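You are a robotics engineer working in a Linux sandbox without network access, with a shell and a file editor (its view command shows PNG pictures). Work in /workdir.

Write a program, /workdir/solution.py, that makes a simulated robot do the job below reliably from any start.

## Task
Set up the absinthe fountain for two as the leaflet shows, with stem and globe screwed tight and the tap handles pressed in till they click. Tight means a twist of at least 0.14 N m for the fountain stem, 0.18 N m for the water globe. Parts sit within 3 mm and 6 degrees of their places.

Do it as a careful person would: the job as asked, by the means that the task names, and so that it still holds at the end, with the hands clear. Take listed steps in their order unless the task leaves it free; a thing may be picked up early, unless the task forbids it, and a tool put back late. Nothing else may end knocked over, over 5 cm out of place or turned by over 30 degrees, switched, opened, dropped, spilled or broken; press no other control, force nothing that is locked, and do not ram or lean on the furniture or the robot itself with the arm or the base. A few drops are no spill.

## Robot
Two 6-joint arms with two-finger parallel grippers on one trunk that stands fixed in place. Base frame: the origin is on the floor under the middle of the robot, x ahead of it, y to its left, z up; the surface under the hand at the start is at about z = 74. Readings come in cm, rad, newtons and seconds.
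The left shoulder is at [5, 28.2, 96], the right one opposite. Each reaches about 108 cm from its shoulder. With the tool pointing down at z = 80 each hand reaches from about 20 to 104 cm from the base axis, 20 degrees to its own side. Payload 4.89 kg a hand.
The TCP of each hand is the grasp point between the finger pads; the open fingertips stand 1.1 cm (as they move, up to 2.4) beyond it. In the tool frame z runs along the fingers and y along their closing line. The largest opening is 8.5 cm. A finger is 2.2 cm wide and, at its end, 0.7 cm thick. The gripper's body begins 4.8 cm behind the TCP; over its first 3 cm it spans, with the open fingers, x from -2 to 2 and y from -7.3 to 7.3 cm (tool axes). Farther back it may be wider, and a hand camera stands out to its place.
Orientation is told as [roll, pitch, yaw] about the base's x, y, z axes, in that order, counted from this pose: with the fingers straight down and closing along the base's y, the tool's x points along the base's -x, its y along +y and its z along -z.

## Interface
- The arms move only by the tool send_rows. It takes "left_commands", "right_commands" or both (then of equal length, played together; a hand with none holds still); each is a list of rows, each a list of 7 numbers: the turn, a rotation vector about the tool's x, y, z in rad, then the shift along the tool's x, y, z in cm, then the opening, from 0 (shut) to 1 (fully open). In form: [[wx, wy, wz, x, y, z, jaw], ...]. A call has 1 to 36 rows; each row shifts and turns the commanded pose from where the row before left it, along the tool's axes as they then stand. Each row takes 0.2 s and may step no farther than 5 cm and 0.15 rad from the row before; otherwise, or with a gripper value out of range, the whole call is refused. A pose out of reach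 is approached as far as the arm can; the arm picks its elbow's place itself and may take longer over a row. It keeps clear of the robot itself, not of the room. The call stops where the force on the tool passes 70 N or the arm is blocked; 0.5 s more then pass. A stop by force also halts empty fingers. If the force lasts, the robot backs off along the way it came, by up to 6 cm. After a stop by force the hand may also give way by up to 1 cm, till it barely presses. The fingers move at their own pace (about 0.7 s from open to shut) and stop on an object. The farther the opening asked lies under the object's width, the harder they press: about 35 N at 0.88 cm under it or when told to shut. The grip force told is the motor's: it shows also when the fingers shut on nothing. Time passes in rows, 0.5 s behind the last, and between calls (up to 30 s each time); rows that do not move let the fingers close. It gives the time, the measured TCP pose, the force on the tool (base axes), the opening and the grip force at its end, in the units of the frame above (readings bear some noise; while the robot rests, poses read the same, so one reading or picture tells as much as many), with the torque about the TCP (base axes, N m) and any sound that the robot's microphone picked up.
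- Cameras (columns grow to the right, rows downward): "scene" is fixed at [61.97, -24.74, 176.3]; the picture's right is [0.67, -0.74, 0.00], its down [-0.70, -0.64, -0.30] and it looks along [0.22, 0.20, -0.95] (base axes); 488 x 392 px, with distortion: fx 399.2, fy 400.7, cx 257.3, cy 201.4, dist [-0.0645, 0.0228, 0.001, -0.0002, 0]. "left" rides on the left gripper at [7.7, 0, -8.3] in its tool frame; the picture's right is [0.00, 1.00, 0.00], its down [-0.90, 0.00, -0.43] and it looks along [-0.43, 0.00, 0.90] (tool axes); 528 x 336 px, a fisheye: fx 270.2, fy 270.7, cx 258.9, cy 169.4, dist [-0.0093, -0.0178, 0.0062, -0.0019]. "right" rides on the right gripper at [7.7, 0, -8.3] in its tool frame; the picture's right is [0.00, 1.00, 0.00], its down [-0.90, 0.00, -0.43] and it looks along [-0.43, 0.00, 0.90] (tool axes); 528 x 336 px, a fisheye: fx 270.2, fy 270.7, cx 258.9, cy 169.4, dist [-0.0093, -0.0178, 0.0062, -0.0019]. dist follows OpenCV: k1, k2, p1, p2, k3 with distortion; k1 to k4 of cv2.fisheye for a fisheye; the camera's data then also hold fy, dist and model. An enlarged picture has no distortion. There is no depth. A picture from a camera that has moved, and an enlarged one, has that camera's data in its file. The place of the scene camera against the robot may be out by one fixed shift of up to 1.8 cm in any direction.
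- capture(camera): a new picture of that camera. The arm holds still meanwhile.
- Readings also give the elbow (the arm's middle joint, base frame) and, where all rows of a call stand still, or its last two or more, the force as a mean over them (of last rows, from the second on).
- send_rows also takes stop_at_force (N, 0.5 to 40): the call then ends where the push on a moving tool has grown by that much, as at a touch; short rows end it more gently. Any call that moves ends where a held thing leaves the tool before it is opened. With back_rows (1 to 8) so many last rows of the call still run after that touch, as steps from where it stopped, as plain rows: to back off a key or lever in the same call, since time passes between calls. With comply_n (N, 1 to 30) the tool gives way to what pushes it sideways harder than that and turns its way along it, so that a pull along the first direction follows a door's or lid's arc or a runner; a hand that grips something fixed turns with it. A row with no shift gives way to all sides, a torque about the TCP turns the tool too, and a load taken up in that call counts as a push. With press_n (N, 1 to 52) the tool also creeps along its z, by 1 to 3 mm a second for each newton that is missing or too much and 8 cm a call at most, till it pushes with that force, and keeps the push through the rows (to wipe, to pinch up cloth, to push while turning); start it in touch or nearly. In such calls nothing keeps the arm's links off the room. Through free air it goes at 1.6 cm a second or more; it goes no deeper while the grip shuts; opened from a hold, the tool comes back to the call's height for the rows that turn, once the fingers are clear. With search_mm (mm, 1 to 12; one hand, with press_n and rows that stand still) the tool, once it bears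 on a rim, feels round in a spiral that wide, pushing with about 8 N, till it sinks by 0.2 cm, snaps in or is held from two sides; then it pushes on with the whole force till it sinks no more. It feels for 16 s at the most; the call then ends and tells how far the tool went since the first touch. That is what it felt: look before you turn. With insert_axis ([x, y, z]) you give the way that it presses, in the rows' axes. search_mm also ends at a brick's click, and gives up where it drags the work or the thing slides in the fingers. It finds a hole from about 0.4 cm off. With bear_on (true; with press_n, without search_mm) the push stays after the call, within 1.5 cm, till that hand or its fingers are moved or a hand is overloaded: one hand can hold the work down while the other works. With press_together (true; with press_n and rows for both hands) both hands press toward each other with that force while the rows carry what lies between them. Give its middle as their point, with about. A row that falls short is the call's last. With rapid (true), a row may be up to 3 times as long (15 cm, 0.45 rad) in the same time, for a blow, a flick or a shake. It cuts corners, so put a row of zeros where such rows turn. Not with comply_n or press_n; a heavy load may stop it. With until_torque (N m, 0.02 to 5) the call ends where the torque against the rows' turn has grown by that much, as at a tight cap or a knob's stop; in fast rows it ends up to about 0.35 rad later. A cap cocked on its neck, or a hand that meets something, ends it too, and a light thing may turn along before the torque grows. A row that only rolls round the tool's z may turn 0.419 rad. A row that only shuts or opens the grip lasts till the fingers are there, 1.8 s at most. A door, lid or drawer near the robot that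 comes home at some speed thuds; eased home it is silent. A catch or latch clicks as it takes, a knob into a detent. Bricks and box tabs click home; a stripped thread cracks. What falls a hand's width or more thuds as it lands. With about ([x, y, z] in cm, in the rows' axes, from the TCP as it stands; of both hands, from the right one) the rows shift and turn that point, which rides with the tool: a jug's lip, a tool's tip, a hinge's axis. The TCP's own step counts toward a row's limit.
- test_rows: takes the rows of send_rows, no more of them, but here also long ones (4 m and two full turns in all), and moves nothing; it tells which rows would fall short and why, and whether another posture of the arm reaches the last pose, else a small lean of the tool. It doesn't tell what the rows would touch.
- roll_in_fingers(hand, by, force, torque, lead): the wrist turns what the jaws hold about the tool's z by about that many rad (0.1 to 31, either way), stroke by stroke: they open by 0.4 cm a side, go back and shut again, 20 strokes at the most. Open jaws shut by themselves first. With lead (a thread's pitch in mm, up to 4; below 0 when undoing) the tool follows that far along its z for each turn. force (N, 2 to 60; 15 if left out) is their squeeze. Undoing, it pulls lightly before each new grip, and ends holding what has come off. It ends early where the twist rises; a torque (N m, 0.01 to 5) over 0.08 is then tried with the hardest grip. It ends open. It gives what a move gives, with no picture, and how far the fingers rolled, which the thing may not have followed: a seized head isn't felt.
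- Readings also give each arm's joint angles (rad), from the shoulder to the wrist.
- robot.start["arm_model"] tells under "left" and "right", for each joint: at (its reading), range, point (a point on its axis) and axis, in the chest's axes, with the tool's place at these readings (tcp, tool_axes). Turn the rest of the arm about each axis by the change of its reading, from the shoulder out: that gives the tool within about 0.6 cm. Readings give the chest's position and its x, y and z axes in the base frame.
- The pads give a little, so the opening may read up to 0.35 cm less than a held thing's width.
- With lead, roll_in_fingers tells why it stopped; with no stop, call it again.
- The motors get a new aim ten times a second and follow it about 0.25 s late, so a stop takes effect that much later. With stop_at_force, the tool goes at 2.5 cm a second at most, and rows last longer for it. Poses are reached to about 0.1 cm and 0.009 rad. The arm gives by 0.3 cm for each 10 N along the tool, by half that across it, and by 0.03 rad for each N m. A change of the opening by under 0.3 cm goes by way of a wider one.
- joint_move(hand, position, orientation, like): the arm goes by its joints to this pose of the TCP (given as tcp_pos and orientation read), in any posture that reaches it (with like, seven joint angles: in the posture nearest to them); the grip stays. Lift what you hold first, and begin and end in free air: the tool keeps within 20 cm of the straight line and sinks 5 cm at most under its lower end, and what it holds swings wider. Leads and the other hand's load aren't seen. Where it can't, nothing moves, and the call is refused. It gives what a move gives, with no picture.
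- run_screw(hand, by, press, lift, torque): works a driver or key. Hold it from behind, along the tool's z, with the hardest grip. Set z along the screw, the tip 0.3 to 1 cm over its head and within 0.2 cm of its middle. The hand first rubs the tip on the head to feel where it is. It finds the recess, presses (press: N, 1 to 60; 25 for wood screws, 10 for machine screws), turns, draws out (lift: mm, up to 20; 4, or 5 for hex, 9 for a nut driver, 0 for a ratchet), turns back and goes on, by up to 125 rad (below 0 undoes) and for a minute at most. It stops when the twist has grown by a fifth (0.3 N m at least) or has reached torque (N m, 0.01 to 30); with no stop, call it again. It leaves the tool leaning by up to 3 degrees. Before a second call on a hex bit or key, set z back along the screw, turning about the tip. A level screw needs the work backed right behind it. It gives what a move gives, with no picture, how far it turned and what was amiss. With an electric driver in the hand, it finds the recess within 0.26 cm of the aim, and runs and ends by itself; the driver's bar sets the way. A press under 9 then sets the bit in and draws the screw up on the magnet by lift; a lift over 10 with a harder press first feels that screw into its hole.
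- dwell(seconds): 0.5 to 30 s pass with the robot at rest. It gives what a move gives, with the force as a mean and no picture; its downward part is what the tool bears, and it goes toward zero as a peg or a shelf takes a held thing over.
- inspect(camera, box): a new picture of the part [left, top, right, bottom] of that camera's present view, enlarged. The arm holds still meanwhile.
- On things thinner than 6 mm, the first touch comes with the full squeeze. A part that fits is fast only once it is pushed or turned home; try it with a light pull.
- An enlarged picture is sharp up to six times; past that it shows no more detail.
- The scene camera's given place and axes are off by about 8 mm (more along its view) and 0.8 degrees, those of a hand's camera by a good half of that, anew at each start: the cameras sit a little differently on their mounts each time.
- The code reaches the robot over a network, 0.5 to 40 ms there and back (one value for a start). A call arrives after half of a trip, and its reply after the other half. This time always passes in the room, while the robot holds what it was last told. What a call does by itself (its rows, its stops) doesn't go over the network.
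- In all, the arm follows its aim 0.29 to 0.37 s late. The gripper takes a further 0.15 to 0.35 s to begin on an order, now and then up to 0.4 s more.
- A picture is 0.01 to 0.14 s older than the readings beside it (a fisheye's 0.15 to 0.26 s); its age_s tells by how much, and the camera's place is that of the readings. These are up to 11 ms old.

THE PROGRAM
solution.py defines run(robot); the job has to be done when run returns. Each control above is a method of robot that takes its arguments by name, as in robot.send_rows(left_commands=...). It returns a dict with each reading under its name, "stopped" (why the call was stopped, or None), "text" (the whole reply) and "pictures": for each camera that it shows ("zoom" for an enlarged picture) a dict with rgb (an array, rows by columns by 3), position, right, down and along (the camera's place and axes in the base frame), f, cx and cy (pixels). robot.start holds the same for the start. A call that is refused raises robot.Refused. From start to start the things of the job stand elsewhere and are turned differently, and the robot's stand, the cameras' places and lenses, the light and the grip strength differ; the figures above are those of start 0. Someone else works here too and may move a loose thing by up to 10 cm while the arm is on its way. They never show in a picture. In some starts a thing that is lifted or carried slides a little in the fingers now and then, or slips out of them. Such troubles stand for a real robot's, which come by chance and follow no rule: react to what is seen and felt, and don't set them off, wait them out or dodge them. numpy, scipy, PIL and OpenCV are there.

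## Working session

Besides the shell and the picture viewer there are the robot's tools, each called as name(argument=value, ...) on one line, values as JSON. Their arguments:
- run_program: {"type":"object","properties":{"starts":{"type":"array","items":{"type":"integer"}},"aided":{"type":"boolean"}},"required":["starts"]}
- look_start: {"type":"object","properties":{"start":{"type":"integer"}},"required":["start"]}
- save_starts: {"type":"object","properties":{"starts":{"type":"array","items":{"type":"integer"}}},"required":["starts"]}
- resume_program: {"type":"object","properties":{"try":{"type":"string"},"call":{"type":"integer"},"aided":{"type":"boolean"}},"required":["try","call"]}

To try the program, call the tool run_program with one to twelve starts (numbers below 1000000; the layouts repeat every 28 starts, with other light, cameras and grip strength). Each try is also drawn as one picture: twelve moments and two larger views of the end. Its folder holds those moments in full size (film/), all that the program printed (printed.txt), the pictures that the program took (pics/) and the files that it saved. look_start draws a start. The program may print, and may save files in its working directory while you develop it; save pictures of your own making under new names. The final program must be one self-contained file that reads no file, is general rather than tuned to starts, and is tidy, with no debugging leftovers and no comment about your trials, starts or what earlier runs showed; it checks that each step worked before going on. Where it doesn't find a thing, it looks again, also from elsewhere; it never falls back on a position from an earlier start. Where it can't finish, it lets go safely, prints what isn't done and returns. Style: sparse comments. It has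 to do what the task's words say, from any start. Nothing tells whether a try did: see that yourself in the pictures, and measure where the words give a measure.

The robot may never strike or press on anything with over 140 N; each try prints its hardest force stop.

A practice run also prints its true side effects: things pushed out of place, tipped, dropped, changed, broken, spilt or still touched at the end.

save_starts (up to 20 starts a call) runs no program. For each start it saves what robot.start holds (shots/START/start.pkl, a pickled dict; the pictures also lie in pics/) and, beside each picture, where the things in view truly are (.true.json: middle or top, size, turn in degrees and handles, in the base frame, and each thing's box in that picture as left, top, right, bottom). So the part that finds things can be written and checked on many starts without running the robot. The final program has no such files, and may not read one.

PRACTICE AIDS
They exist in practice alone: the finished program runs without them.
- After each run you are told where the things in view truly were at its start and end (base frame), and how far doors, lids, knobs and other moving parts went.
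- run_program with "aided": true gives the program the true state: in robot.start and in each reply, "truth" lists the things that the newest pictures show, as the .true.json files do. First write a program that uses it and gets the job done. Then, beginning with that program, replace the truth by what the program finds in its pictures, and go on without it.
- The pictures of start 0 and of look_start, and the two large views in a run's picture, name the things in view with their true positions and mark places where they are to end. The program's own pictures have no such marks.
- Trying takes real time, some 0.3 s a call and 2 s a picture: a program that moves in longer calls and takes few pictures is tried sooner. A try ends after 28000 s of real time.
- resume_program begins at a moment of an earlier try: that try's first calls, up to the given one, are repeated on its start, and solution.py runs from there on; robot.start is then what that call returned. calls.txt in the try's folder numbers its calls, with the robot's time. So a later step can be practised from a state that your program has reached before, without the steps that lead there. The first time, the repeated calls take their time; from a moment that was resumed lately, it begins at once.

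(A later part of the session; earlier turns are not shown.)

```bash
cd /workdir; cat src/c_cam.py src/d_shapes.py
```

```text
# ---------------------------------------------------------------- cameras

MOUNT = pose((7.7, 0, -8.35), rot([-0.3487, -0.3492, 1.5424]))
LEVELS = 10000


class View:
    """A picture with its lens and the camera's pose (x right, y down, z along)."""

    def __init__(self, picture, camera, tool=None):
        self.rgb = np.ascontiguousarray(picture["rgb"])
        self.camera, self.tool, self.opening = camera, tool, FULL_OPENING
        self.f = vec(picture["f"], picture.get("fy") or picture["f"])
        self.c = vec(picture["cx"], picture["cy"]) - 0.5
        self.model = picture.get("model")
        self.dist = picture.get("dist")
        axes = np.column_stack([picture["right"], picture["down"], picture["along"]])
        self.told = pose(picture["position"], Rotation.from_matrix(axes).as_matrix())
        self.T = self.told
        self.size = vec(self.rgb.shape[1], self.rgb.shape[0])
        self.others, self.layers, self.hidden = [], {}, None

    def lens(self, Q):
        if self.model == "fisheye":
            r = np.maximum(np.hypot(Q[..., 0], Q[..., 1]), 1e-9)
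            t = np.arctan2(r, Q[..., 2])
            t2 = np.minimum(t * t, 1.7)
            k = self.dist
            xy = Q[..., :2] * (t * (1 + t2 * (k[0] + t2 * (k[1] + t2 * (k[2] + t2 * k[3])))) / r)[..., None]
        else:
            xy = Q[..., :2] / np.maximum(Q[..., 2:], 1e-3)
            if self.model == "radial":
                k1, k2, p1, p2, k3 = self.dist
                x, y = xy[..., 0], xy[..., 1]
                r2 = np.minimum(x * x + y * y, 1.0)
                g = 1 + r2 * (k1 + r2 * (k2 + r2 * k3))
                xy = np.stack([x * g + 2 * p1 * x * y + p2 * (r2 + 2 * x * x),
                               y * g + 2 * p2 * x * y + p1 * (r2 + 2 * y * y)], -1)
        return xy * self.f + self.c

    def project(self, P, T=None):
        T = self.T if T is None else T
        return self.lens((np.asarray(P, float) - T[:3, 3]) @ T[:3, :3])

    def rays(self, uv):
        uv = np.asarray(uv, float)
        guess = (uv - self.c) / self.f
        for _ in range(8):
            if self.model == "fisheye":
                t = np.maximum(np.linalg.norm(guess, axis=-1, keepdims=True), 1e-9)
                Q = np.concatenate([guess / t * np.sin(t), np.cos(t)], -1)
            else:
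                Q = np.concatenate([guess, np.ones_like(guess[..., :1])], -1)
            guess = guess + (uv - self.lens(Q)) / self.f
        return unit(Q) @ self.T[:3, :3].T

    def on_plane(self, uv, z):
        d = self.rays(uv)
        return self.T[:3, 3] + d * ((z - self.T[2, 3]) / np.minimum(d[..., 2:], -1e-6))

    def inside(self, uv, margin=0):
        return ((uv >= margin) & (uv <= self.size - 1 - margin)).all(-1)

    def scale(self, P):
        """Pixels to the cm at a point."""
        return self.f[0] / norm(P - self.T[:3, 3])

    def layer(self, make, *args):
        if (make, args) not in self.layers:
            self.layers[make, args] = make(self, *args)
        return self.layers[make, args]

    def pixels(self, uv, depth=250):
        """Flat pixel numbers, and whether the room shows there up to that depth."""
        u, v = (np.clip(uv[..., k] + 0.5, 0, self.size[k] - 1).astype(np.int32) for k in (0, 1))
        at = v * self.rgb.shape[1] + u
        sight = self.layer(open_sight) if self.hidden is None else self.hidden
        return at, sight.ravel()[at] >= np.minimum(depth, 250)

    def mask(self, things):
        mask = np.zeros(self.rgb.shape[:2], np.uint8)
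        for P in (apply(thing.T, skin) for thing in things for skin in thing.shape.skins):
            P = P[unit(P - self.T[:3, 3]) @ self.T[:3, 2] > 0.3]
            if len(P):
                cv2.fillConvexPoly(mask, cv2.convexHull(self.project(P).round().astype(np.int32)), 1)
        return mask

    def without(self, things):
        """The same picture, in which nothing is looked for where these things show."""
        view = copy.copy(self)
        view.hidden = np.minimum(self.layer(open_sight), 255 - 50 * grown(self.mask(things), 1))
        return view


def grown(mask, by):
    return cv2.dilate(mask, np.ones((2 * by + 1,) * 2, np.uint8))


def open_sight(view):
    """For each pixel: how far the sight goes before it meets the robot itself."""
    free = np.full(view.rgb.shape[:2], 255, np.uint8)
    eye, around = view.T[:3, 3], ring(1, 0, 0.4)[0] @ view.T[:3, :3].T
    parts = [(norm(balls[:, :3].mean(0) - eye) - 0.5, balls) for balls in view.others]
    if view.tool is not None:
        parts += [(0, balls) for balls in gripper_parts(view.tool, view.opening)[:-7]]
    for depth, balls in sorted(parts, key=lambda part: -part[0]):
        if (unit(balls[:, :3] - eye) @ view.T[:3, 2]).min() > 0.3:
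            rim = view.project((balls[:, None, :3] + balls[:, 3, None, None] * around).reshape(-1, 3))
            cv2.fillConvexPoly(free, cv2.convexHull(rim.round().astype(np.int32)), int(depth))
    if view.model == "fisheye":
        y, x = np.indices(free.shape)
        free[np.hypot(x - view.c[0], y - view.c[1]) > view.f[0]] = 0
    free[:2] = free[-2:] = free[:, :2] = free[:, -2:] = 0
    return free


def smooth(view, blur):
    """The logarithm of the colours, in steps of 1 / LEVELS."""
    return (LEVELS * cv2.GaussianBlur(np.log(view.rgb.astype(np.float32) + 25), (0, 0), blur)).astype(np.uint16)


def table_blue(view):
    L = smooth(view, 1.0) / LEVELS
    blue = L[..., 2] - L[..., 0]
    return (blue > 0.14) & (L[..., 1] - L[..., 0] < 0.62 * blue)


def slopes(view):
    """Strength and direction of the edges."""
    L = smooth(view, 1.0).astype(np.float32) / LEVELS
    gx, gy = cv2.Sobel(L, -1, 1, 0) / 8, cv2.Sobel(L, -1, 0, 1) / 8
    c, s = (gx * gx - gy * gy).mean(2), 2 * (gx * gy).mean(2)
    return np.array([np.hypot(c, s) ** 0.5, np.arctan2(s, c) / 2], np.float16)


def edge_maps(view, slop):
    """For eight directions: how clearly such an edge passes within slop pixels, less the clutter there."""
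    strength, angle = view.layer(slopes).astype(np.float32)
    y, x = np.indices(strength.shape, np.float32)
    dx, dy = np.cos(angle), np.sin(angle)
    beside = np.maximum(*(cv2.remap(strength, x + k * dx, y + k * dy, cv2.INTER_LINEAR) for k in (-1, 1)))
    crest = np.clip((strength - 0.008) / 0.04, 0, 1) * (strength >= 0.97 * beside)
    disc = cv2.getStructuringElement(cv2.MORPH_ELLIPSE, (2 * slop + 1,) * 2)
    maps = np.stack([cv2.GaussianBlur(cv2.dilate(crest * np.maximum(np.cos(2 * angle - k * math.pi / 4), 0) ** 2, disc),
                                      (0, 0), 0.5 + 0.3 * slop) for k in range(8)], -1)
    return (100 * (maps - 0.6 * maps.mean(-1, keepdims=True))).astype(np.int8).reshape(-1, 8)


def bare_table(view, slop):
    """Pixels that plainly show the table, and nothing else within slop pixels."""
    bare = view.layer(table_blue) & (view.layer(slopes)[0] < 0.035)
    return cv2.erode(bare.astype(np.uint8), np.ones((2 * slop + 1,) * 2, np.uint8)).astype(bool).ravel()


# ---------------------------------------------------------------- shapes

def polygon_distance(P, corners):
    ex, ey = (np.vstack([corners[1:], corners[:1]]) - corners).T[..., None].astype(np.float32)
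    dx, dy = (P[:, k].astype(np.float32) - corners[:, k, None].astype(np.float32) for k in (0, 1))
    t = ((dx * ex + dy * ey) / (ex * ex + ey * ey)).clip(0, 1)
    d = np.sqrt(((dx - t * ex) ** 2 + (dy - t * ey) ** 2).min(0))
    crossed = ((dy < 0) != (dy < ey)) & ((dx * ey < dy * ex) == (ey > 0))
    return np.where(np.logical_xor.reduce(crossed), -d, d)


def along(path, step):
    """Evenly spread points on a polyline, with its directions there."""
    path = np.asarray(path, float)
    e = np.diff(path, axis=0)
    s = np.r_[0, np.cumsum(np.linalg.norm(e, axis=1))]
    n = max(1, round(s[-1] / step))
    at = (np.arange(n) + 0.5) * s[-1] / n
    k = np.searchsorted(s, at) - 1
    return path[k] + unit(e[k]) * (at - s[k])[:, None], unit(e[k])


def ring(r, z, step, x=0.0):
    a = np.linspace(0, 2 * math.pi, max(8, round(2 * math.pi * r / step)), endpoint=False)
    return np.c_[x + r * np.cos(a), r * np.sin(a), z + 0 * a], np.c_[-np.sin(a), np.cos(a), 0 * a]


def loop(corners, z):
    return [(x, y, z) for x, y in [*corners, corners[0]]]


def rectangle(x0, x1, y0, y1):
    return [(x0, y0), (x1, y0), (x1, y1), (x0, y1)]


def mirrored(half):
    return [(x, -y) for x, y in half] + half[::-1]


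class Lathe:
    """A profile of (radius, height) turned about z. rings: its sharp edges and markings."""

    def __init__(self, profile, rings=(), at=None):
        self.profile, self.rings = np.array(profile, float), rings
        self.at = np.eye(4) if at is None else at
        self.section = np.vstack([self.profile, self.profile[::-1] * [-1, 1]])
        r, (z0, z1) = self.profile[:, 0].max(), self.profile[[0, -1], 1]
        self.box = vec((-r, -r, z0), (r, r, z1))

    def distance(self, P):
        return polygon_distance(np.c_[np.hypot(P[:, 0], P[:, 1]), P[:, 2]], self.section)

    def skin(self, step):
        rz = np.vstack([along(self.profile, step)[0], self.profile[[0, self.profile[:, 0].argmax(), -1]]])
        return np.vstack([ring(r, z, step)[0] for r, z in rz])

    def edges(self, eye, step):
        out = [ring(r, z, step) for r, z in self.rings]
        rz, d = along(self.profile, step)
        with np.errstate(divide="ignore", invalid="ignore"):
            c = (d[:, 1] * rz[:, 0] - d[:, 0] * (rz[:, 1] - eye[2])) / (d[:, 1] * math.hypot(eye[0], eye[1]))
        keep = np.abs(c) < 0.97
        for sign in (1, -1):
            a = math.atan2(eye[1], eye[0]) + sign * np.arccos(c[keep])
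            out.append(tuple(np.c_[v[keep, 0] * np.cos(a), v[keep, 0] * np.sin(a), v[keep, 1]] for v in (rz, d)))
        return out


class Prism:
    """An outline drawn up along z."""

    def __init__(self, corners, z0, z1, at=None, edged=True):
        self.corners, self.z0, self.z1, self.edged = np.array(corners, float), z0, z1, edged
        self.at = np.eye(4) if at is None else at
        self.box = vec((*self.corners.min(0), z0), (*self.corners.max(0), z1))

    def distance(self, P):
        flat, high = polygon_distance(P, self.corners), np.maximum(self.z0 - P[:, 2], P[:, 2] - self.z1)
        return np.hypot(np.maximum(flat, 0), np.maximum(high, 0)) + np.minimum(np.maximum(flat, high), 0)

    def skin(self, step):
        levels = (self.z0, self.z1) if self.z1 - self.z0 > 0.3 else (self.z0,)
        return np.vstack([part for z in levels for part in (along(loop(self.corners, z), step)[0],
                                                           loop(self.corners, z))])

    def edges(self, eye, step):
        if not self.edged:
            return []
        if self.z1 - self.z0 < 0.3:
            return [along(loop(self.corners, (self.z0 + self.z1) / 2), step)]
        out = [along(loop(self.corners, z), step) for z in (self.z0, self.z1)]
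        if len(self.corners) == 4:
            out += [along([(x, y, self.z0), (x, y, self.z1)], step) for x, y in self.corners]
        return out


class Shape:
    """Solids and drawn lines. turns: how many turns about z look alike (0: all); core: where it plainly shows."""

    def __init__(self, solids, lines=(), turns=1, step=0.5, core=None):
        self.solids, self.lines, self.turns, self.step, self.core = solids, lines, turns, step, core
        self.skins = [apply(s.at, s.skin(2.5 * step)) for s in solids]
        self.skin = np.vstack(self.skins)
        self.box = vec(self.skin.min(0), self.skin.max(0))
        self.middle = self.box.mean(0)
        self.radius = np.linalg.norm(self.skin - self.middle, axis=1).max()
        self.sketches = {}

    def distance(self, P, limit):
        """Signed distance from the surface; beyond limit only a lower bound."""
        best = np.full(len(P), np.inf)
        for s in self.solids:
            Q = s.at[:3, :3].T @ P.T - s.at[:3, :3].T @ s.at[:3, 3:]
            d = np.maximum(s.box[0, :, None] - Q, Q - s.box[1, :, None]).max(0)
            near = d < limit
            if near.any():
                d[near] = s.distance(Q[:, near].T)
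            best = np.minimum(best, d)
        return best

    def edges(self, eye, step=None):
        """Points and directions of the edges and outlines that show from eye, in the shape's frame."""
        step = step or self.step
        parts = [along(line, step) for line in self.lines]
        for s in self.solids:
            parts += [(apply(s.at, p), d @ s.at[:3, :3].T) for p, d in s.edges(apply(inv(s.at), eye), step)]
        P, D = np.vstack([p for p, _ in parts]), np.vstack([d for _, d in parts])
        ways = np.geomspace(0.12, min(2 * self.radius, 16), 14)
        probes = P[:, None] + unit(eye - P)[:, None] * ways[:, None]
        seen = (self.distance(probes.reshape(-1, 3), 0.01).reshape(len(P), -1) > -0.025).all(1)
        return P[seen], D[seen]


def rod(r, x0, x1, z):
    return Lathe([(r, x0), (r, x1)], at=pose((0, 0, z), rot([0, math.pi / 2, 0])))


def block(length, width, height, **more):
    return Shape([Prism(rectangle(-length / 2, length / 2, -width / 2, width / 2), 0, height)], **more)


def quarter(x, y, r, start):
    return [(x + r * math.cos(a), y + r * math.sin(a)) for a in np.linspace(start, start - math.pi / 2, 5)]


TABLE_Z = 74.0
COASTER_X, COASTER_Z, HUB_Z, HUB_STUD = 9.7, 1.85, 4.0, 1.2
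STEM_Z, STEM_STUD = 15.1, 3.2
BAR_Z, SOCKET_X, PIN = 2.2, 6.4, 1.6
GLOBE_Z, BASKET_DEPTH, BASKET_Z, LID_PLUG = 13.5, 3.05, 3.9, 0.6
GLASS_Z, SPOON_Z, SPOON_OFFSET, SUGAR = 10.6, 0.2, 2.65, 1.6

SHAPES = {
    "table": Shape([Prism([(35, -53), (35, 53), (-35, 53), *quarter(-24, -42, 11, -math.pi / 2)[::-1]], -0.1, 0.1)], step=3),
    "base": Shape([
        Prism(mirrored(quarter(-11.8, 2.8, 2.7, math.pi) + quarter(9.5, 0.5, 5, math.pi / 2)), 0, 1.8),
        Lathe([(3.4, 1.8), (3.4, 2.18), (1.58, 3), (1.2, HUB_Z)], [(3.4, 2.18), (1.58, 3), (1.2, HUB_Z)]),
        Lathe([(0.37, HUB_Z), (0.37, HUB_Z + HUB_STUD)]),
        *[Lathe([(2.9, 1.8), (2.9, COASTER_Z)], [(2.9, COASTER_Z)], pose((x, 0, 0))) for x in (-COASTER_X, COASTER_X)],
    ], step=0.7),
    "stem": Shape([
        Lathe([(1.2, 0), (1.2, 1.4), (0.8, 2.2), (1.28, 5.1), (0.8, 9.3), (0.8, 10.2), (1.17, 10.8), (1.17, STEM_Z)],
              [(1.2, 0), (1.17, STEM_Z)]),
        Lathe([(0.37, STEM_Z), (0.37, STEM_Z + STEM_STUD)], [(0.3, STEM_Z + STEM_STUD)]),
    ], turns=0, step=0.4),
    "bar": Shape([
        Lathe([(1.8, 0), (1.8, BAR_Z)], [(1.8, 0), (1.8, BAR_Z), (0.46, BAR_Z)]),
        *[Lathe([(1, 0), (1, BAR_Z)], [(1, 0), (1, BAR_Z), (0.66, BAR_Z)], pose((x, 0, 0)))
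          for x in (-SOCKET_X, SOCKET_X)],
        rod(0.49, -5.6, 5.6, 1.32), rod(0.36, 7.4, 9.5, 1.33), rod(0.36, -9.5, -7.4, 1.33),
        *[Lathe([(0.36, 0), (0.36, 1.2)], at=pose((x, 0, 0))) for x in (-COASTER_X, COASTER_X)],
    ], turns=2, step=0.4),
    "handle": Shape([
        Lathe([(0.46, 0), (0.55, 0.15), (0.55, PIN)], [(0.46, 0)]),
        Lathe([(0.85, PIN), (0.85, 1.9), (0.4, 2.1)], [(0.85, PIN), (0.85, 1.9)]),
        Prism(rectangle(-1.27, 1.27, -0.3, 0.3), 2.1, 3.77),
    ], turns=2, step=0.22),
    "globe": Shape([
        Lathe([(1.7, 0), (1.7, 1.75)], [(1.7, 0)]),
        Lathe([(1.7, 1.8), (3.57, 2.68), (4.1, 3.25), (4.65, 4.2), (5.07, 5.6), (5.1, 6.8), (4.85, 8.8), (4.1, 10), (2.8, 11.3),
               (2.8, 11.7)], [(5.08, 5.62), (5.12, 6.18)]),
        Lathe([(2.93, 11.7), (2.93, 13.42), (2.8, GLOBE_Z)], [(2.93, 11.7), (2.93, 13.42), (2.6, GLOBE_Z)]),
    ], turns=0, step=0.6, core=[(0, 0, 0.7), (2.8, 0, 12.5), (-2.8, 0, 12.5), (0, 2.8, 12.5), (0, -2.8, 12.5)]),
    "basket": Shape([
        Lathe([(2.45, 0), (2.45, BASKET_DEPTH)], [(2.45, 0)]),
        Lathe([(2.9, BASKET_DEPTH), (2.9, BASKET_Z)], [(2.9, BASKET_DEPTH), (2.9, BASKET_Z), (2.15, BASKET_Z)]),
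    ], turns=0),
    "lid": Shape([
        Lathe([(2.1, 0), (2.1, LID_PLUG)]),
        Lathe([(2.9, LID_PLUG), (2.9, 0.9), (1, 1.9), (0.5, 2), (0.5, 2.4), (0.9, 2.7), (0.9, 3.6), (0.5, 4)],
              [(2.9, LID_PLUG), (2.9, 0.9), (0.9, 2.7), (0.9, 3.6), (0.5, 4)]),
    ], turns=0, step=0.4),
    "glass": Shape([
        Lathe([(2.55, 0), (2.55, 0.3), (0.76, 0.95), (0.69, 1.85), (0.9, 2.5), (1.75, 3.55), (1.88, 4), (2.25, 7.2),
               (2.9, GLASS_Z)], [(2.55, 0), (2.9, GLASS_Z - 0.05)]),
    ], turns=0, core=[(0, 0, 2.5), (0, 0, 4), (2.4, 0, 9), (-2.4, 0, 9), (0, 2.4, 9), (0, -2.4, 9)]),
    "spoon": Shape([
        Prism(mirrored([(-6.95, 1), (-6.75, 1.45), (-6.25, 1.7), (-0.5, 1.7), (1, 0.58), (1.01, 0.39), (6.6, 0.63),
                        (6.96, 0.3)]), 0, SPOON_Z),
    ], [loop(rectangle(x, x + 1.2, y - 0.15, y + 0.15), SPOON_Z)
        for x, ys in ((-4.62, (-0.8, 0, 0.8)), (-2.82, (-0.8, 0, 0.8)), (-1.12, (-0.4, 0.4))) for y in ys], step=0.45),
    "sugar": block(SUGAR, SUGAR, SUGAR, turns=4, step=0.25),
    "board": Shape([Prism(rectangle(-10.5, 10.5, -5, 5), 0, 1.2)]
                   + [Lathe([(0.33, 1.2), (0.33, 2.2)], at=pose((x, 0, 0))) for x in (-6.5, 5)], step=1),
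    "drying block": block(10.4, 4.8, 2, turns=2, step=0.7),
    "spoon rest": Shape([Prism(rectangle(x - 0.5, x + 0.5, -5.5, 5.5), 0, 1.2) for x in (-3.75, 3.75)]
                        + [Prism(rectangle(-3.25, 3.25, -1.3, 1.3), 0, 0.5)], turns=2, step=0.7),
    "leaflet": Shape([
        Prism([(0, 0), (19.3, 0), (16, 26.5), (15.3, 26.5)], -21.4, 21.4, pose(R=vec((0, 0, 1), (1, 0, 0), (0, 1, 0))),
              edged=False),
    ], [[(-21, 0, 0), (21, 0, 0), (21, 15.3, 26.5), (-21, 15.3, 26.5), (-21, 0, 0)]], step=1.5,
        core=[(x, 0.577 * z, z) for z in (1, 9) for x in (-20, 20, 0, -10, 10)]),
}
```

```bash
cd /workdir; cat src/e_world.py src/f_robot.py
```

```text
# ---------------------------------------------------------------- the room, and ways through it

TABLE_SIZE = vec(70, 106)
ROOMY = 2.5


class Thing:
    def __init__(self, kind, T):
        self.kind, self.shape, self.T = kind, SHAPES[kind], T
        self.placed = False

    def middle(self):
        return apply(self.T, self.shape.middle)

    def skin(self):
        return apply(self.T, self.shape.skin)

    def distance(self, P, limit):
        return self.shape.distance((P - self.T[:3, 3]) @ self.T[:3, :3], limit)


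class Arm:
    """aim: the commanded pose; load: the held thing; grip: its pose in the tool frame; plan: how it was taken."""

    def __init__(self, hand):
        self.hand, self.mount = hand, MOUNT
        self.T = self.aim = self.force = self.torque = self.load = self.grip = self.plan = None
        self.opening = self.width = FULL_OPENING
        self.filled = None, None, None

    def gape(self):
        return self.opening if self.load is None else self.width

    def carried(self):
        return None if self.load is None else apply(self.grip, self.load.shape.skin)

    def joints(self):
        return joints_for(self.hand, self.T)[0]

    def bulk(self):
        """Centres and radii of balls round the whole arm."""
        if self.filled[0] is not self.T:
            balls = vec((0, 0, -12, 7), (6, 0, -10, 4), (0, 4, -5, 4), (0, -4, -5, 4), (0, 3, 0, 3), (0, -3, 0, 3))
            arm = arm_at(self.hand, self.joints()[None])[1][0]
            self.filled = self.T, np.vstack([arm, apply(self.T, balls[:, :3])]), np.r_[ARM_RADII, balls[:, 3]]
        return self.filled[1:]

    def parts(self):
        return [*np.column_stack(self.bulk())[:len(ARM_RADII), None], *gripper_parts(self.T, self.width)]


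class World:
    """The table's frame has x toward its back wall and y toward its side wall."""

    def __init__(self):
        self.things, self.missing, self.table = [], [], None
        self.floor, self.arms_apart = TABLE_Z, 1.5
        self.arms = {hand: Arm(hand) for hand in HANDS}

    def all(self, kind):
        return [t for t in self.things if t.kind == kind]

    def one(self, kind):
        return next(iter(self.all(kind)), None)

    def copy(self):
        world = copy.copy(self)
        world.things = [copy.copy(thing) for thing in self.things]
        return world

    def but(self, **changes):
        """The same things and arms, with other margins."""
        world = copy.copy(self)
        vars(world).update(changes)
        return world

    def standing(self):
        return [t for t in self.things if all(t is not arm.load for arm in self.arms.values())]

    def from_rim(self, P):
        """How far points lie inside the table's edge."""
        Q = apply(inv(self.table), P)[..., :2]
        return np.minimum((TABLE_SIZE / 2 - np.abs(Q)).min(-1), (Q.sum(-1) + TABLE_SIZE.sum() / 2 - 7) / 1.41)

    def distance(self, P, limit, things=None, floor=True):
        """How far points are from the things and the table; exact only within each point's limit."""
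        d = P[:, 2] - self.floor if floor else np.full(len(P), np.inf)
        low, high = P.T.copy() - limit, P.T.copy() + limit
        for thing in self.standing() if things is None else things:
            middle, half = thing.middle(), np.abs(thing.T[:3, :3]) @ (thing.shape.box[1] - thing.shape.middle) + 0.2
            near = np.flatnonzero(((low < (middle + half)[:, None]) & (high > (middle - half)[:, None])).all(0))
            if len(near):
                d[near] = np.minimum(d[near], thing.distance(P[near], limit[near]))
        return d

    def touching(self, thing):
        """The thing and those it stands on or against."""
        skin = thing.skin()
        return [thing] + [t for t in self.standing() if t is not thing and t.distance(skin, 0.4).min() < 0.4]

    def slack(self, hand, q, opening, skip=(), load=None, near=None):
        """Room left round arm, gripper and load (points in the tool frame), up to ROOMY, for each posture.
        The pads need no room to speak of from the table and the near things."""
        T, arm = arm_at(hand, q)
        balls = gripper_balls(opening)
        grip = balls[:, :3] @ T[:, :3, :3].transpose(0, 2, 1) + T[:, None, :3, 3]
        P = np.concatenate([grip, arm], 1)
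        radii = np.r_[balls[:, 3] + np.where(np.arange(len(balls)) < PAD_BALLS, 0.05, 0.2), ARM_RADII + 1]
        limit = np.tile(radii + ROOMY, len(q))
        far = [t for t in self.standing() if t not in skip and t not in (near or ())]
        room = (self.distance(P.reshape(-1, 3), limit, far, near is None).reshape(len(q), -1) - radii).min(1)
        if near is not None:
            d = self.distance(P.reshape(-1, 3), limit, [t for t in near if t not in skip]).reshape(len(q), -1) - radii
            room = np.minimum(room, np.minimum(20 * d[:, :PAD_BALLS].min(1), 2 * d[:, PAD_BALLS:].min(1)))
        own = np.linalg.norm(arm[:, :7, None] - grip[:, None, -8:], axis=-1) - balls[-8:, 3]
        room = np.minimum(room, own.min((1, 2)) - 4)
        if load is not None:
            Q = load @ T[:, :3, :3].transpose(0, 2, 1) + T[:, None, :3, 3]
            d = self.distance(Q.reshape(-1, 3), np.full(Q.size // 3, ROOMY), far)
            room = np.minimum(room, d.reshape(len(q), -1).min(1) - 0.1)
            P, radii = np.concatenate([P, Q[:, ::8]], 1), np.r_[radii, np.ones(Q[:, ::8].shape[1])]
        P, radii = P[:, PAD_BALLS - 1:], radii[PAD_BALLS - 1:]
        for normal, wall in zip(self.table[:3, :2].T, TABLE_SIZE / 2 + [1.5, 0]):
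            room = np.minimum(room, 2.5 * (wall + normal @ self.table[:3, 3] - P @ normal - radii).min(1))
        centres, sizes = self.arms[other(hand)].bulk()
        apart = (distance.cdist(centres, P.reshape(-1, 3)) - sizes[:, None]).min(0).reshape(len(q), -1) - radii
        return np.minimum(np.minimum(room, apart.min(1) - self.arms_apart), ROOMY)

    def in_sight(self, hand, eyes, target, skip):
        """Whether no thing, nor the other arm, stands between the eyes and a point."""
        P = (target + (eyes - target)[:, None] * np.linspace(0.08, 0.9, 24)[:, None]).reshape(-1, 3)
        d = self.distance(P, np.ones(len(P)), [t for t in self.standing() if t not in skip], floor=False)
        balls = np.vstack(self.arms[other(hand)].parts()[:len(ARM_RADII)] + self.arms[other(hand)].parts()[-8:])
        d = np.minimum(d, (distance.cdist(P, balls[:, :3]) - balls[:, 3]).min(1))
        return d.reshape(len(eyes), -1).min(1) > 0.5

    def viewpoints(self, hand, target, ranges, skip=(), pitches=range(-20, 65, 12), rolls=(0,)):
        """Free tool poses from which the hand's camera sees a point clear of the fingers."""
        arm = self.arms[hand]
        sight = rot([0, -0.52, 0]) @ UP
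        poses = np.array([pose(target - R @ (MOUNT[:3, 3] + far * sight), R) for far in ranges for pitch in pitches
                          for azimuth in range(-180, 180, 15) for roll in rolls
                          for R in [tool_axes(rad(azimuth), rad(pitch), rad(roll))]])
        q = joints_for(hand, poses)
        keep = joint_room(q) > 0.15
        if keep.any():
            keep[keep] = self.slack(hand, q[keep], arm.gape(), load=arm.carried()) > ROOMY - 0.5
        if keep.any():
            keep[keep] = self.in_sight(hand, (poses[keep] @ MOUNT)[:, :3, 3], target, skip)
        return poses[keep], q[keep]

    def route(self, hand, start, goal, opening, load=None, skip=()):
        """Postures from one tool pose to another, joined by free straight moves of the joints."""
        ends = [start, goal]
        poses = list(ends)
        for T in ends:
            back = -unit(T[:3, 2] * [1, 1, 0] + [1e-3, 0, 0])
            poses += [shifted(T, up * UP + out * back) for up, out in
                      ((4, 0), (9, 0), (16, 0), (28, 0), (0, 6), (0, 13), (4, 7), (10, 12), (20, 14), (32, 20), (4, 24))]
            poses += [shifted(T, 5 * UP + 9 * side * np.cross(back, UP)) for side in (1, -1)]
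        rng = np.random.default_rng(0)
        for _ in range(70):
            bearing = rng.uniform(-1.1, 0.3) * side_of(hand)
            p = arm_foot(hand) + rng.uniform(45, 90) * heading(bearing) + rng.uniform(2, 34) * UP
            poses.append(pose(p, tool_axes(bearing + rng.normal(0, 0.7), rng.uniform(0, 1.1), rng.normal(0, 0.7))))
        q = joints_for(hand, np.array(poses))
        if np.isnan(q[:2]).any():
            return None
        q = q[np.r_[True, True, joint_room(q[2:]) > 0.05]]
        room = self.slack(hand, q, opening, skip, load)
        T = arm_at(hand, q)[0]

        def wanted(T):
            ramps = [room[k] + 0.25 * np.linalg.norm(T[:, :3, 3] - ends[k][:3, 3], axis=1) - 0.25 for k in (0, 1)]
            return np.minimum(np.minimum(*ramps), ROOMY - 0.5)

        keep = room >= wanted(T)
        q, T = q[keep], T[keep]
        cost = distance.cdist(T[:, :3, 3], T[:, :3, 3]) + 22 * distance.cdist(q, q) + 12
        free = set()
        for _ in range(250):
            before = csgraph.dijkstra(cost, indices=0, return_predecessors=True)[1]
            if before[1] < 0:
                return None
            path = [1]
            while path[0]:
                path.insert(0, before[path[0]])
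            for a, b in zip(path, path[1:]):
                if (a, b) not in free:
                    way = np.linspace(q[a], q[b], max(4, int(cost[a, b] / 2.2)))
                    if (self.slack(hand, way, opening, skip, load) < wanted(arm_at(hand, way)[0])).any():
                        cost[a, b] = cost[b, a] = 0
                        break
                    free.add((a, b))
            else:
                return q[path]
        return None


# ---------------------------------------------------------------- moving and looking

def eased(length, top, gain):
    """Fractions of a way, with steps that grow and shrink by gain and stay under top."""
    n = 1
    while True:
        steps = np.minimum(np.minimum(np.arange(1, n + 1), np.arange(n, 0, -1)) * gain, top)
        if steps.sum() >= length:
            return np.cumsum(steps) / steps.sum()
        n += 1


class Rig:
    def __init__(self, robot, world):
        self.robot, self.world, self.arms, self.clicks = robot, world, world.arms, 0
        self.read(robot.start)

    def read(self, reply):
        self.clicks += any("heard" in line and "click" in line for line in reply["text"].splitlines())
        for hand, arm in self.arms.items():
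            arm.T, arm.width = tool_pose(reply, hand), reply[hand + "_gripper_width"]
            arm.force = vec(*reply.get(hand + "_mean force", reply[hand + "_ft_force"]))
            arm.torque = vec(*reply[hand + "_ft_torque"])
            if arm.load is not None:
                arm.load.T = arm.T @ arm.grip
            off = None if arm.aim is None else inv(arm.aim) @ arm.T
            if off is None or norm(off[:3, 3]) > 1.5 or norm(rotvec(off[:3, :3])) > 0.08:
                arm.aim = arm.T

    def check_loads(self):
        for arm in self.arms.values():
            if arm.load is not None and arm.width < arm.opening + 0.13:
                thing, arm.load = arm.load, None
                raise Lost(thing, "slipped out of the fingers")

    def follow(self, ways, still=2, **options):
        """Sends the hands through their lists of poses; returns why it stopped early, if it did."""
        rows, count = {}, max(map(len, ways.values())) + still
        for hand, poses in ways.items():
            arm = self.arms[hand]
            steps = [inv(a) @ b for a, b in zip([arm.aim, *poses], poses)]
            steps += [np.eye(4)] * (count - len(steps))
            jaw = min(1.0, arm.opening / FULL_OPENING)
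            rows[hand] = [[*rotvec(D[:3, :3]).tolist(), *D[:3, 3].tolist(), jaw] for D in steps]
        for first in range(0, count, 36):
            reply = self.robot.send_rows(**{h + "_commands": r[first:first + 36] for h, r in rows.items()}, **options)
            for hand, poses in ways.items():
                if reply["stopped"]:
                    self.arms[hand].aim = None
                elif poses:
                    self.arms[hand].aim = poses[min(first + 35, len(poses) - 1)]
            self.read(reply)
            self.check_loads()
            if reply["stopped"]:
                break
        return reply["stopped"]

    def line(self, hand, goal, speed=2.0, still=2, **options):
        A = self.arms[hand].aim
        d, w = goal[:3, 3] - A[:3, 3], rotvec(A[:3, :3].T @ goal[:3, :3])
        poses = [pose(A[:3, 3] + s * d, A[:3, :3] @ rot(s * w)) for s in eased(max(norm(d), 32 * norm(w)), speed, 0.7)]
        return self.follow({hand: poses}, still, **options)

    def shift(self, hand, d, speed=2.0, **options):
        return self.line(hand, shifted(self.arms[hand].aim, d), speed, **options)

    def travel(self, hand, goal):
        if not self.reach(hand, goal, self.world):
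            raise Trouble(f"there is no free way for the {hand} arm")

    def reach(self, hand, goal, world):
        """Takes the hand to a pose, if there is a free way in that world."""
        arm = self.arms[hand]
        path = world.route(hand, arm.T, goal, arm.gape(), arm.carried())
        if path is None:
            return False
        path[0] = joints_for(hand, arm.aim)[0]
        poses = []
        for a, b in zip(path, path[1:]):
            T = arm_at(hand, np.linspace(a, b, 17))[0]
            turn = Rotation.from_matrix(T[1:, :3, :3] @ T[:-1, :3, :3].transpose(0, 2, 1)).magnitude()
            length = 16 * max(np.linalg.norm(np.diff(T[:, :3, 3], axis=0), axis=1).max(), 32 * turn.max())
            poses += list(arm_at(hand, a + np.outer(eased(length, 4.4, 1.5 if arm.load is None else 1.0), b - a))[0])
        stopped = self.follow({hand: poses}, still=3)
        if stopped:
            raise Trouble(f"the {hand} arm was stopped on its way: {stopped}")
        return True

    def settle(self, hand, point, goal, within=0.06, tries=4):
        """Shifts the hand till a point of the tool frame is at the goal, sideways."""
        arm = self.arms[hand]
        for _ in range(tries):
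            miss = goal - apply(arm.T, point)
            if norm(miss[:2]) < within and abs(miss[2]) < 2.5 * within:
                break
            self.follow({hand: [shifted(arm.aim, 0.85 * miss)]})

    def jaws(self, hand, opening):
        self.arms[hand].opening = opening
        self.follow({hand: []}, still=1)

    def view(self, camera, picture):
        view = View(picture, camera)
        if camera != "scene":
            arm = self.arms[camera]
            view.tool, view.T, view.opening = arm.T, arm.T @ arm.mount, arm.width
        view.others = [part for arm in self.arms.values() if arm.hand != camera for part in arm.parts()]
        return view

    def capture(self, camera):
        return self.view(camera, self.robot.capture(camera=camera)["pictures"][camera])

    def zoom(self, hand, points):
        """A picture of the points from where the hand is, enlarged as far as they allow."""
        lens = self.view(hand, self.robot.start["pictures"][hand])
        uv = np.clip(lens.project(points), 0, lens.size)
        half = max(0.56 * np.ptp(uv, axis=0).max() + 8, 37)
        if half > 150:
            return self.capture(hand)
        centre = np.clip((uv.min(0) + uv.max(0)) / 2, half, lens.size - half)
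        box = np.r_[centre - half, centre + half].round().astype(int).tolist()
        return self.view(hand, self.robot.inspect(camera=hand, box=box)["pictures"]["zoom"])
```

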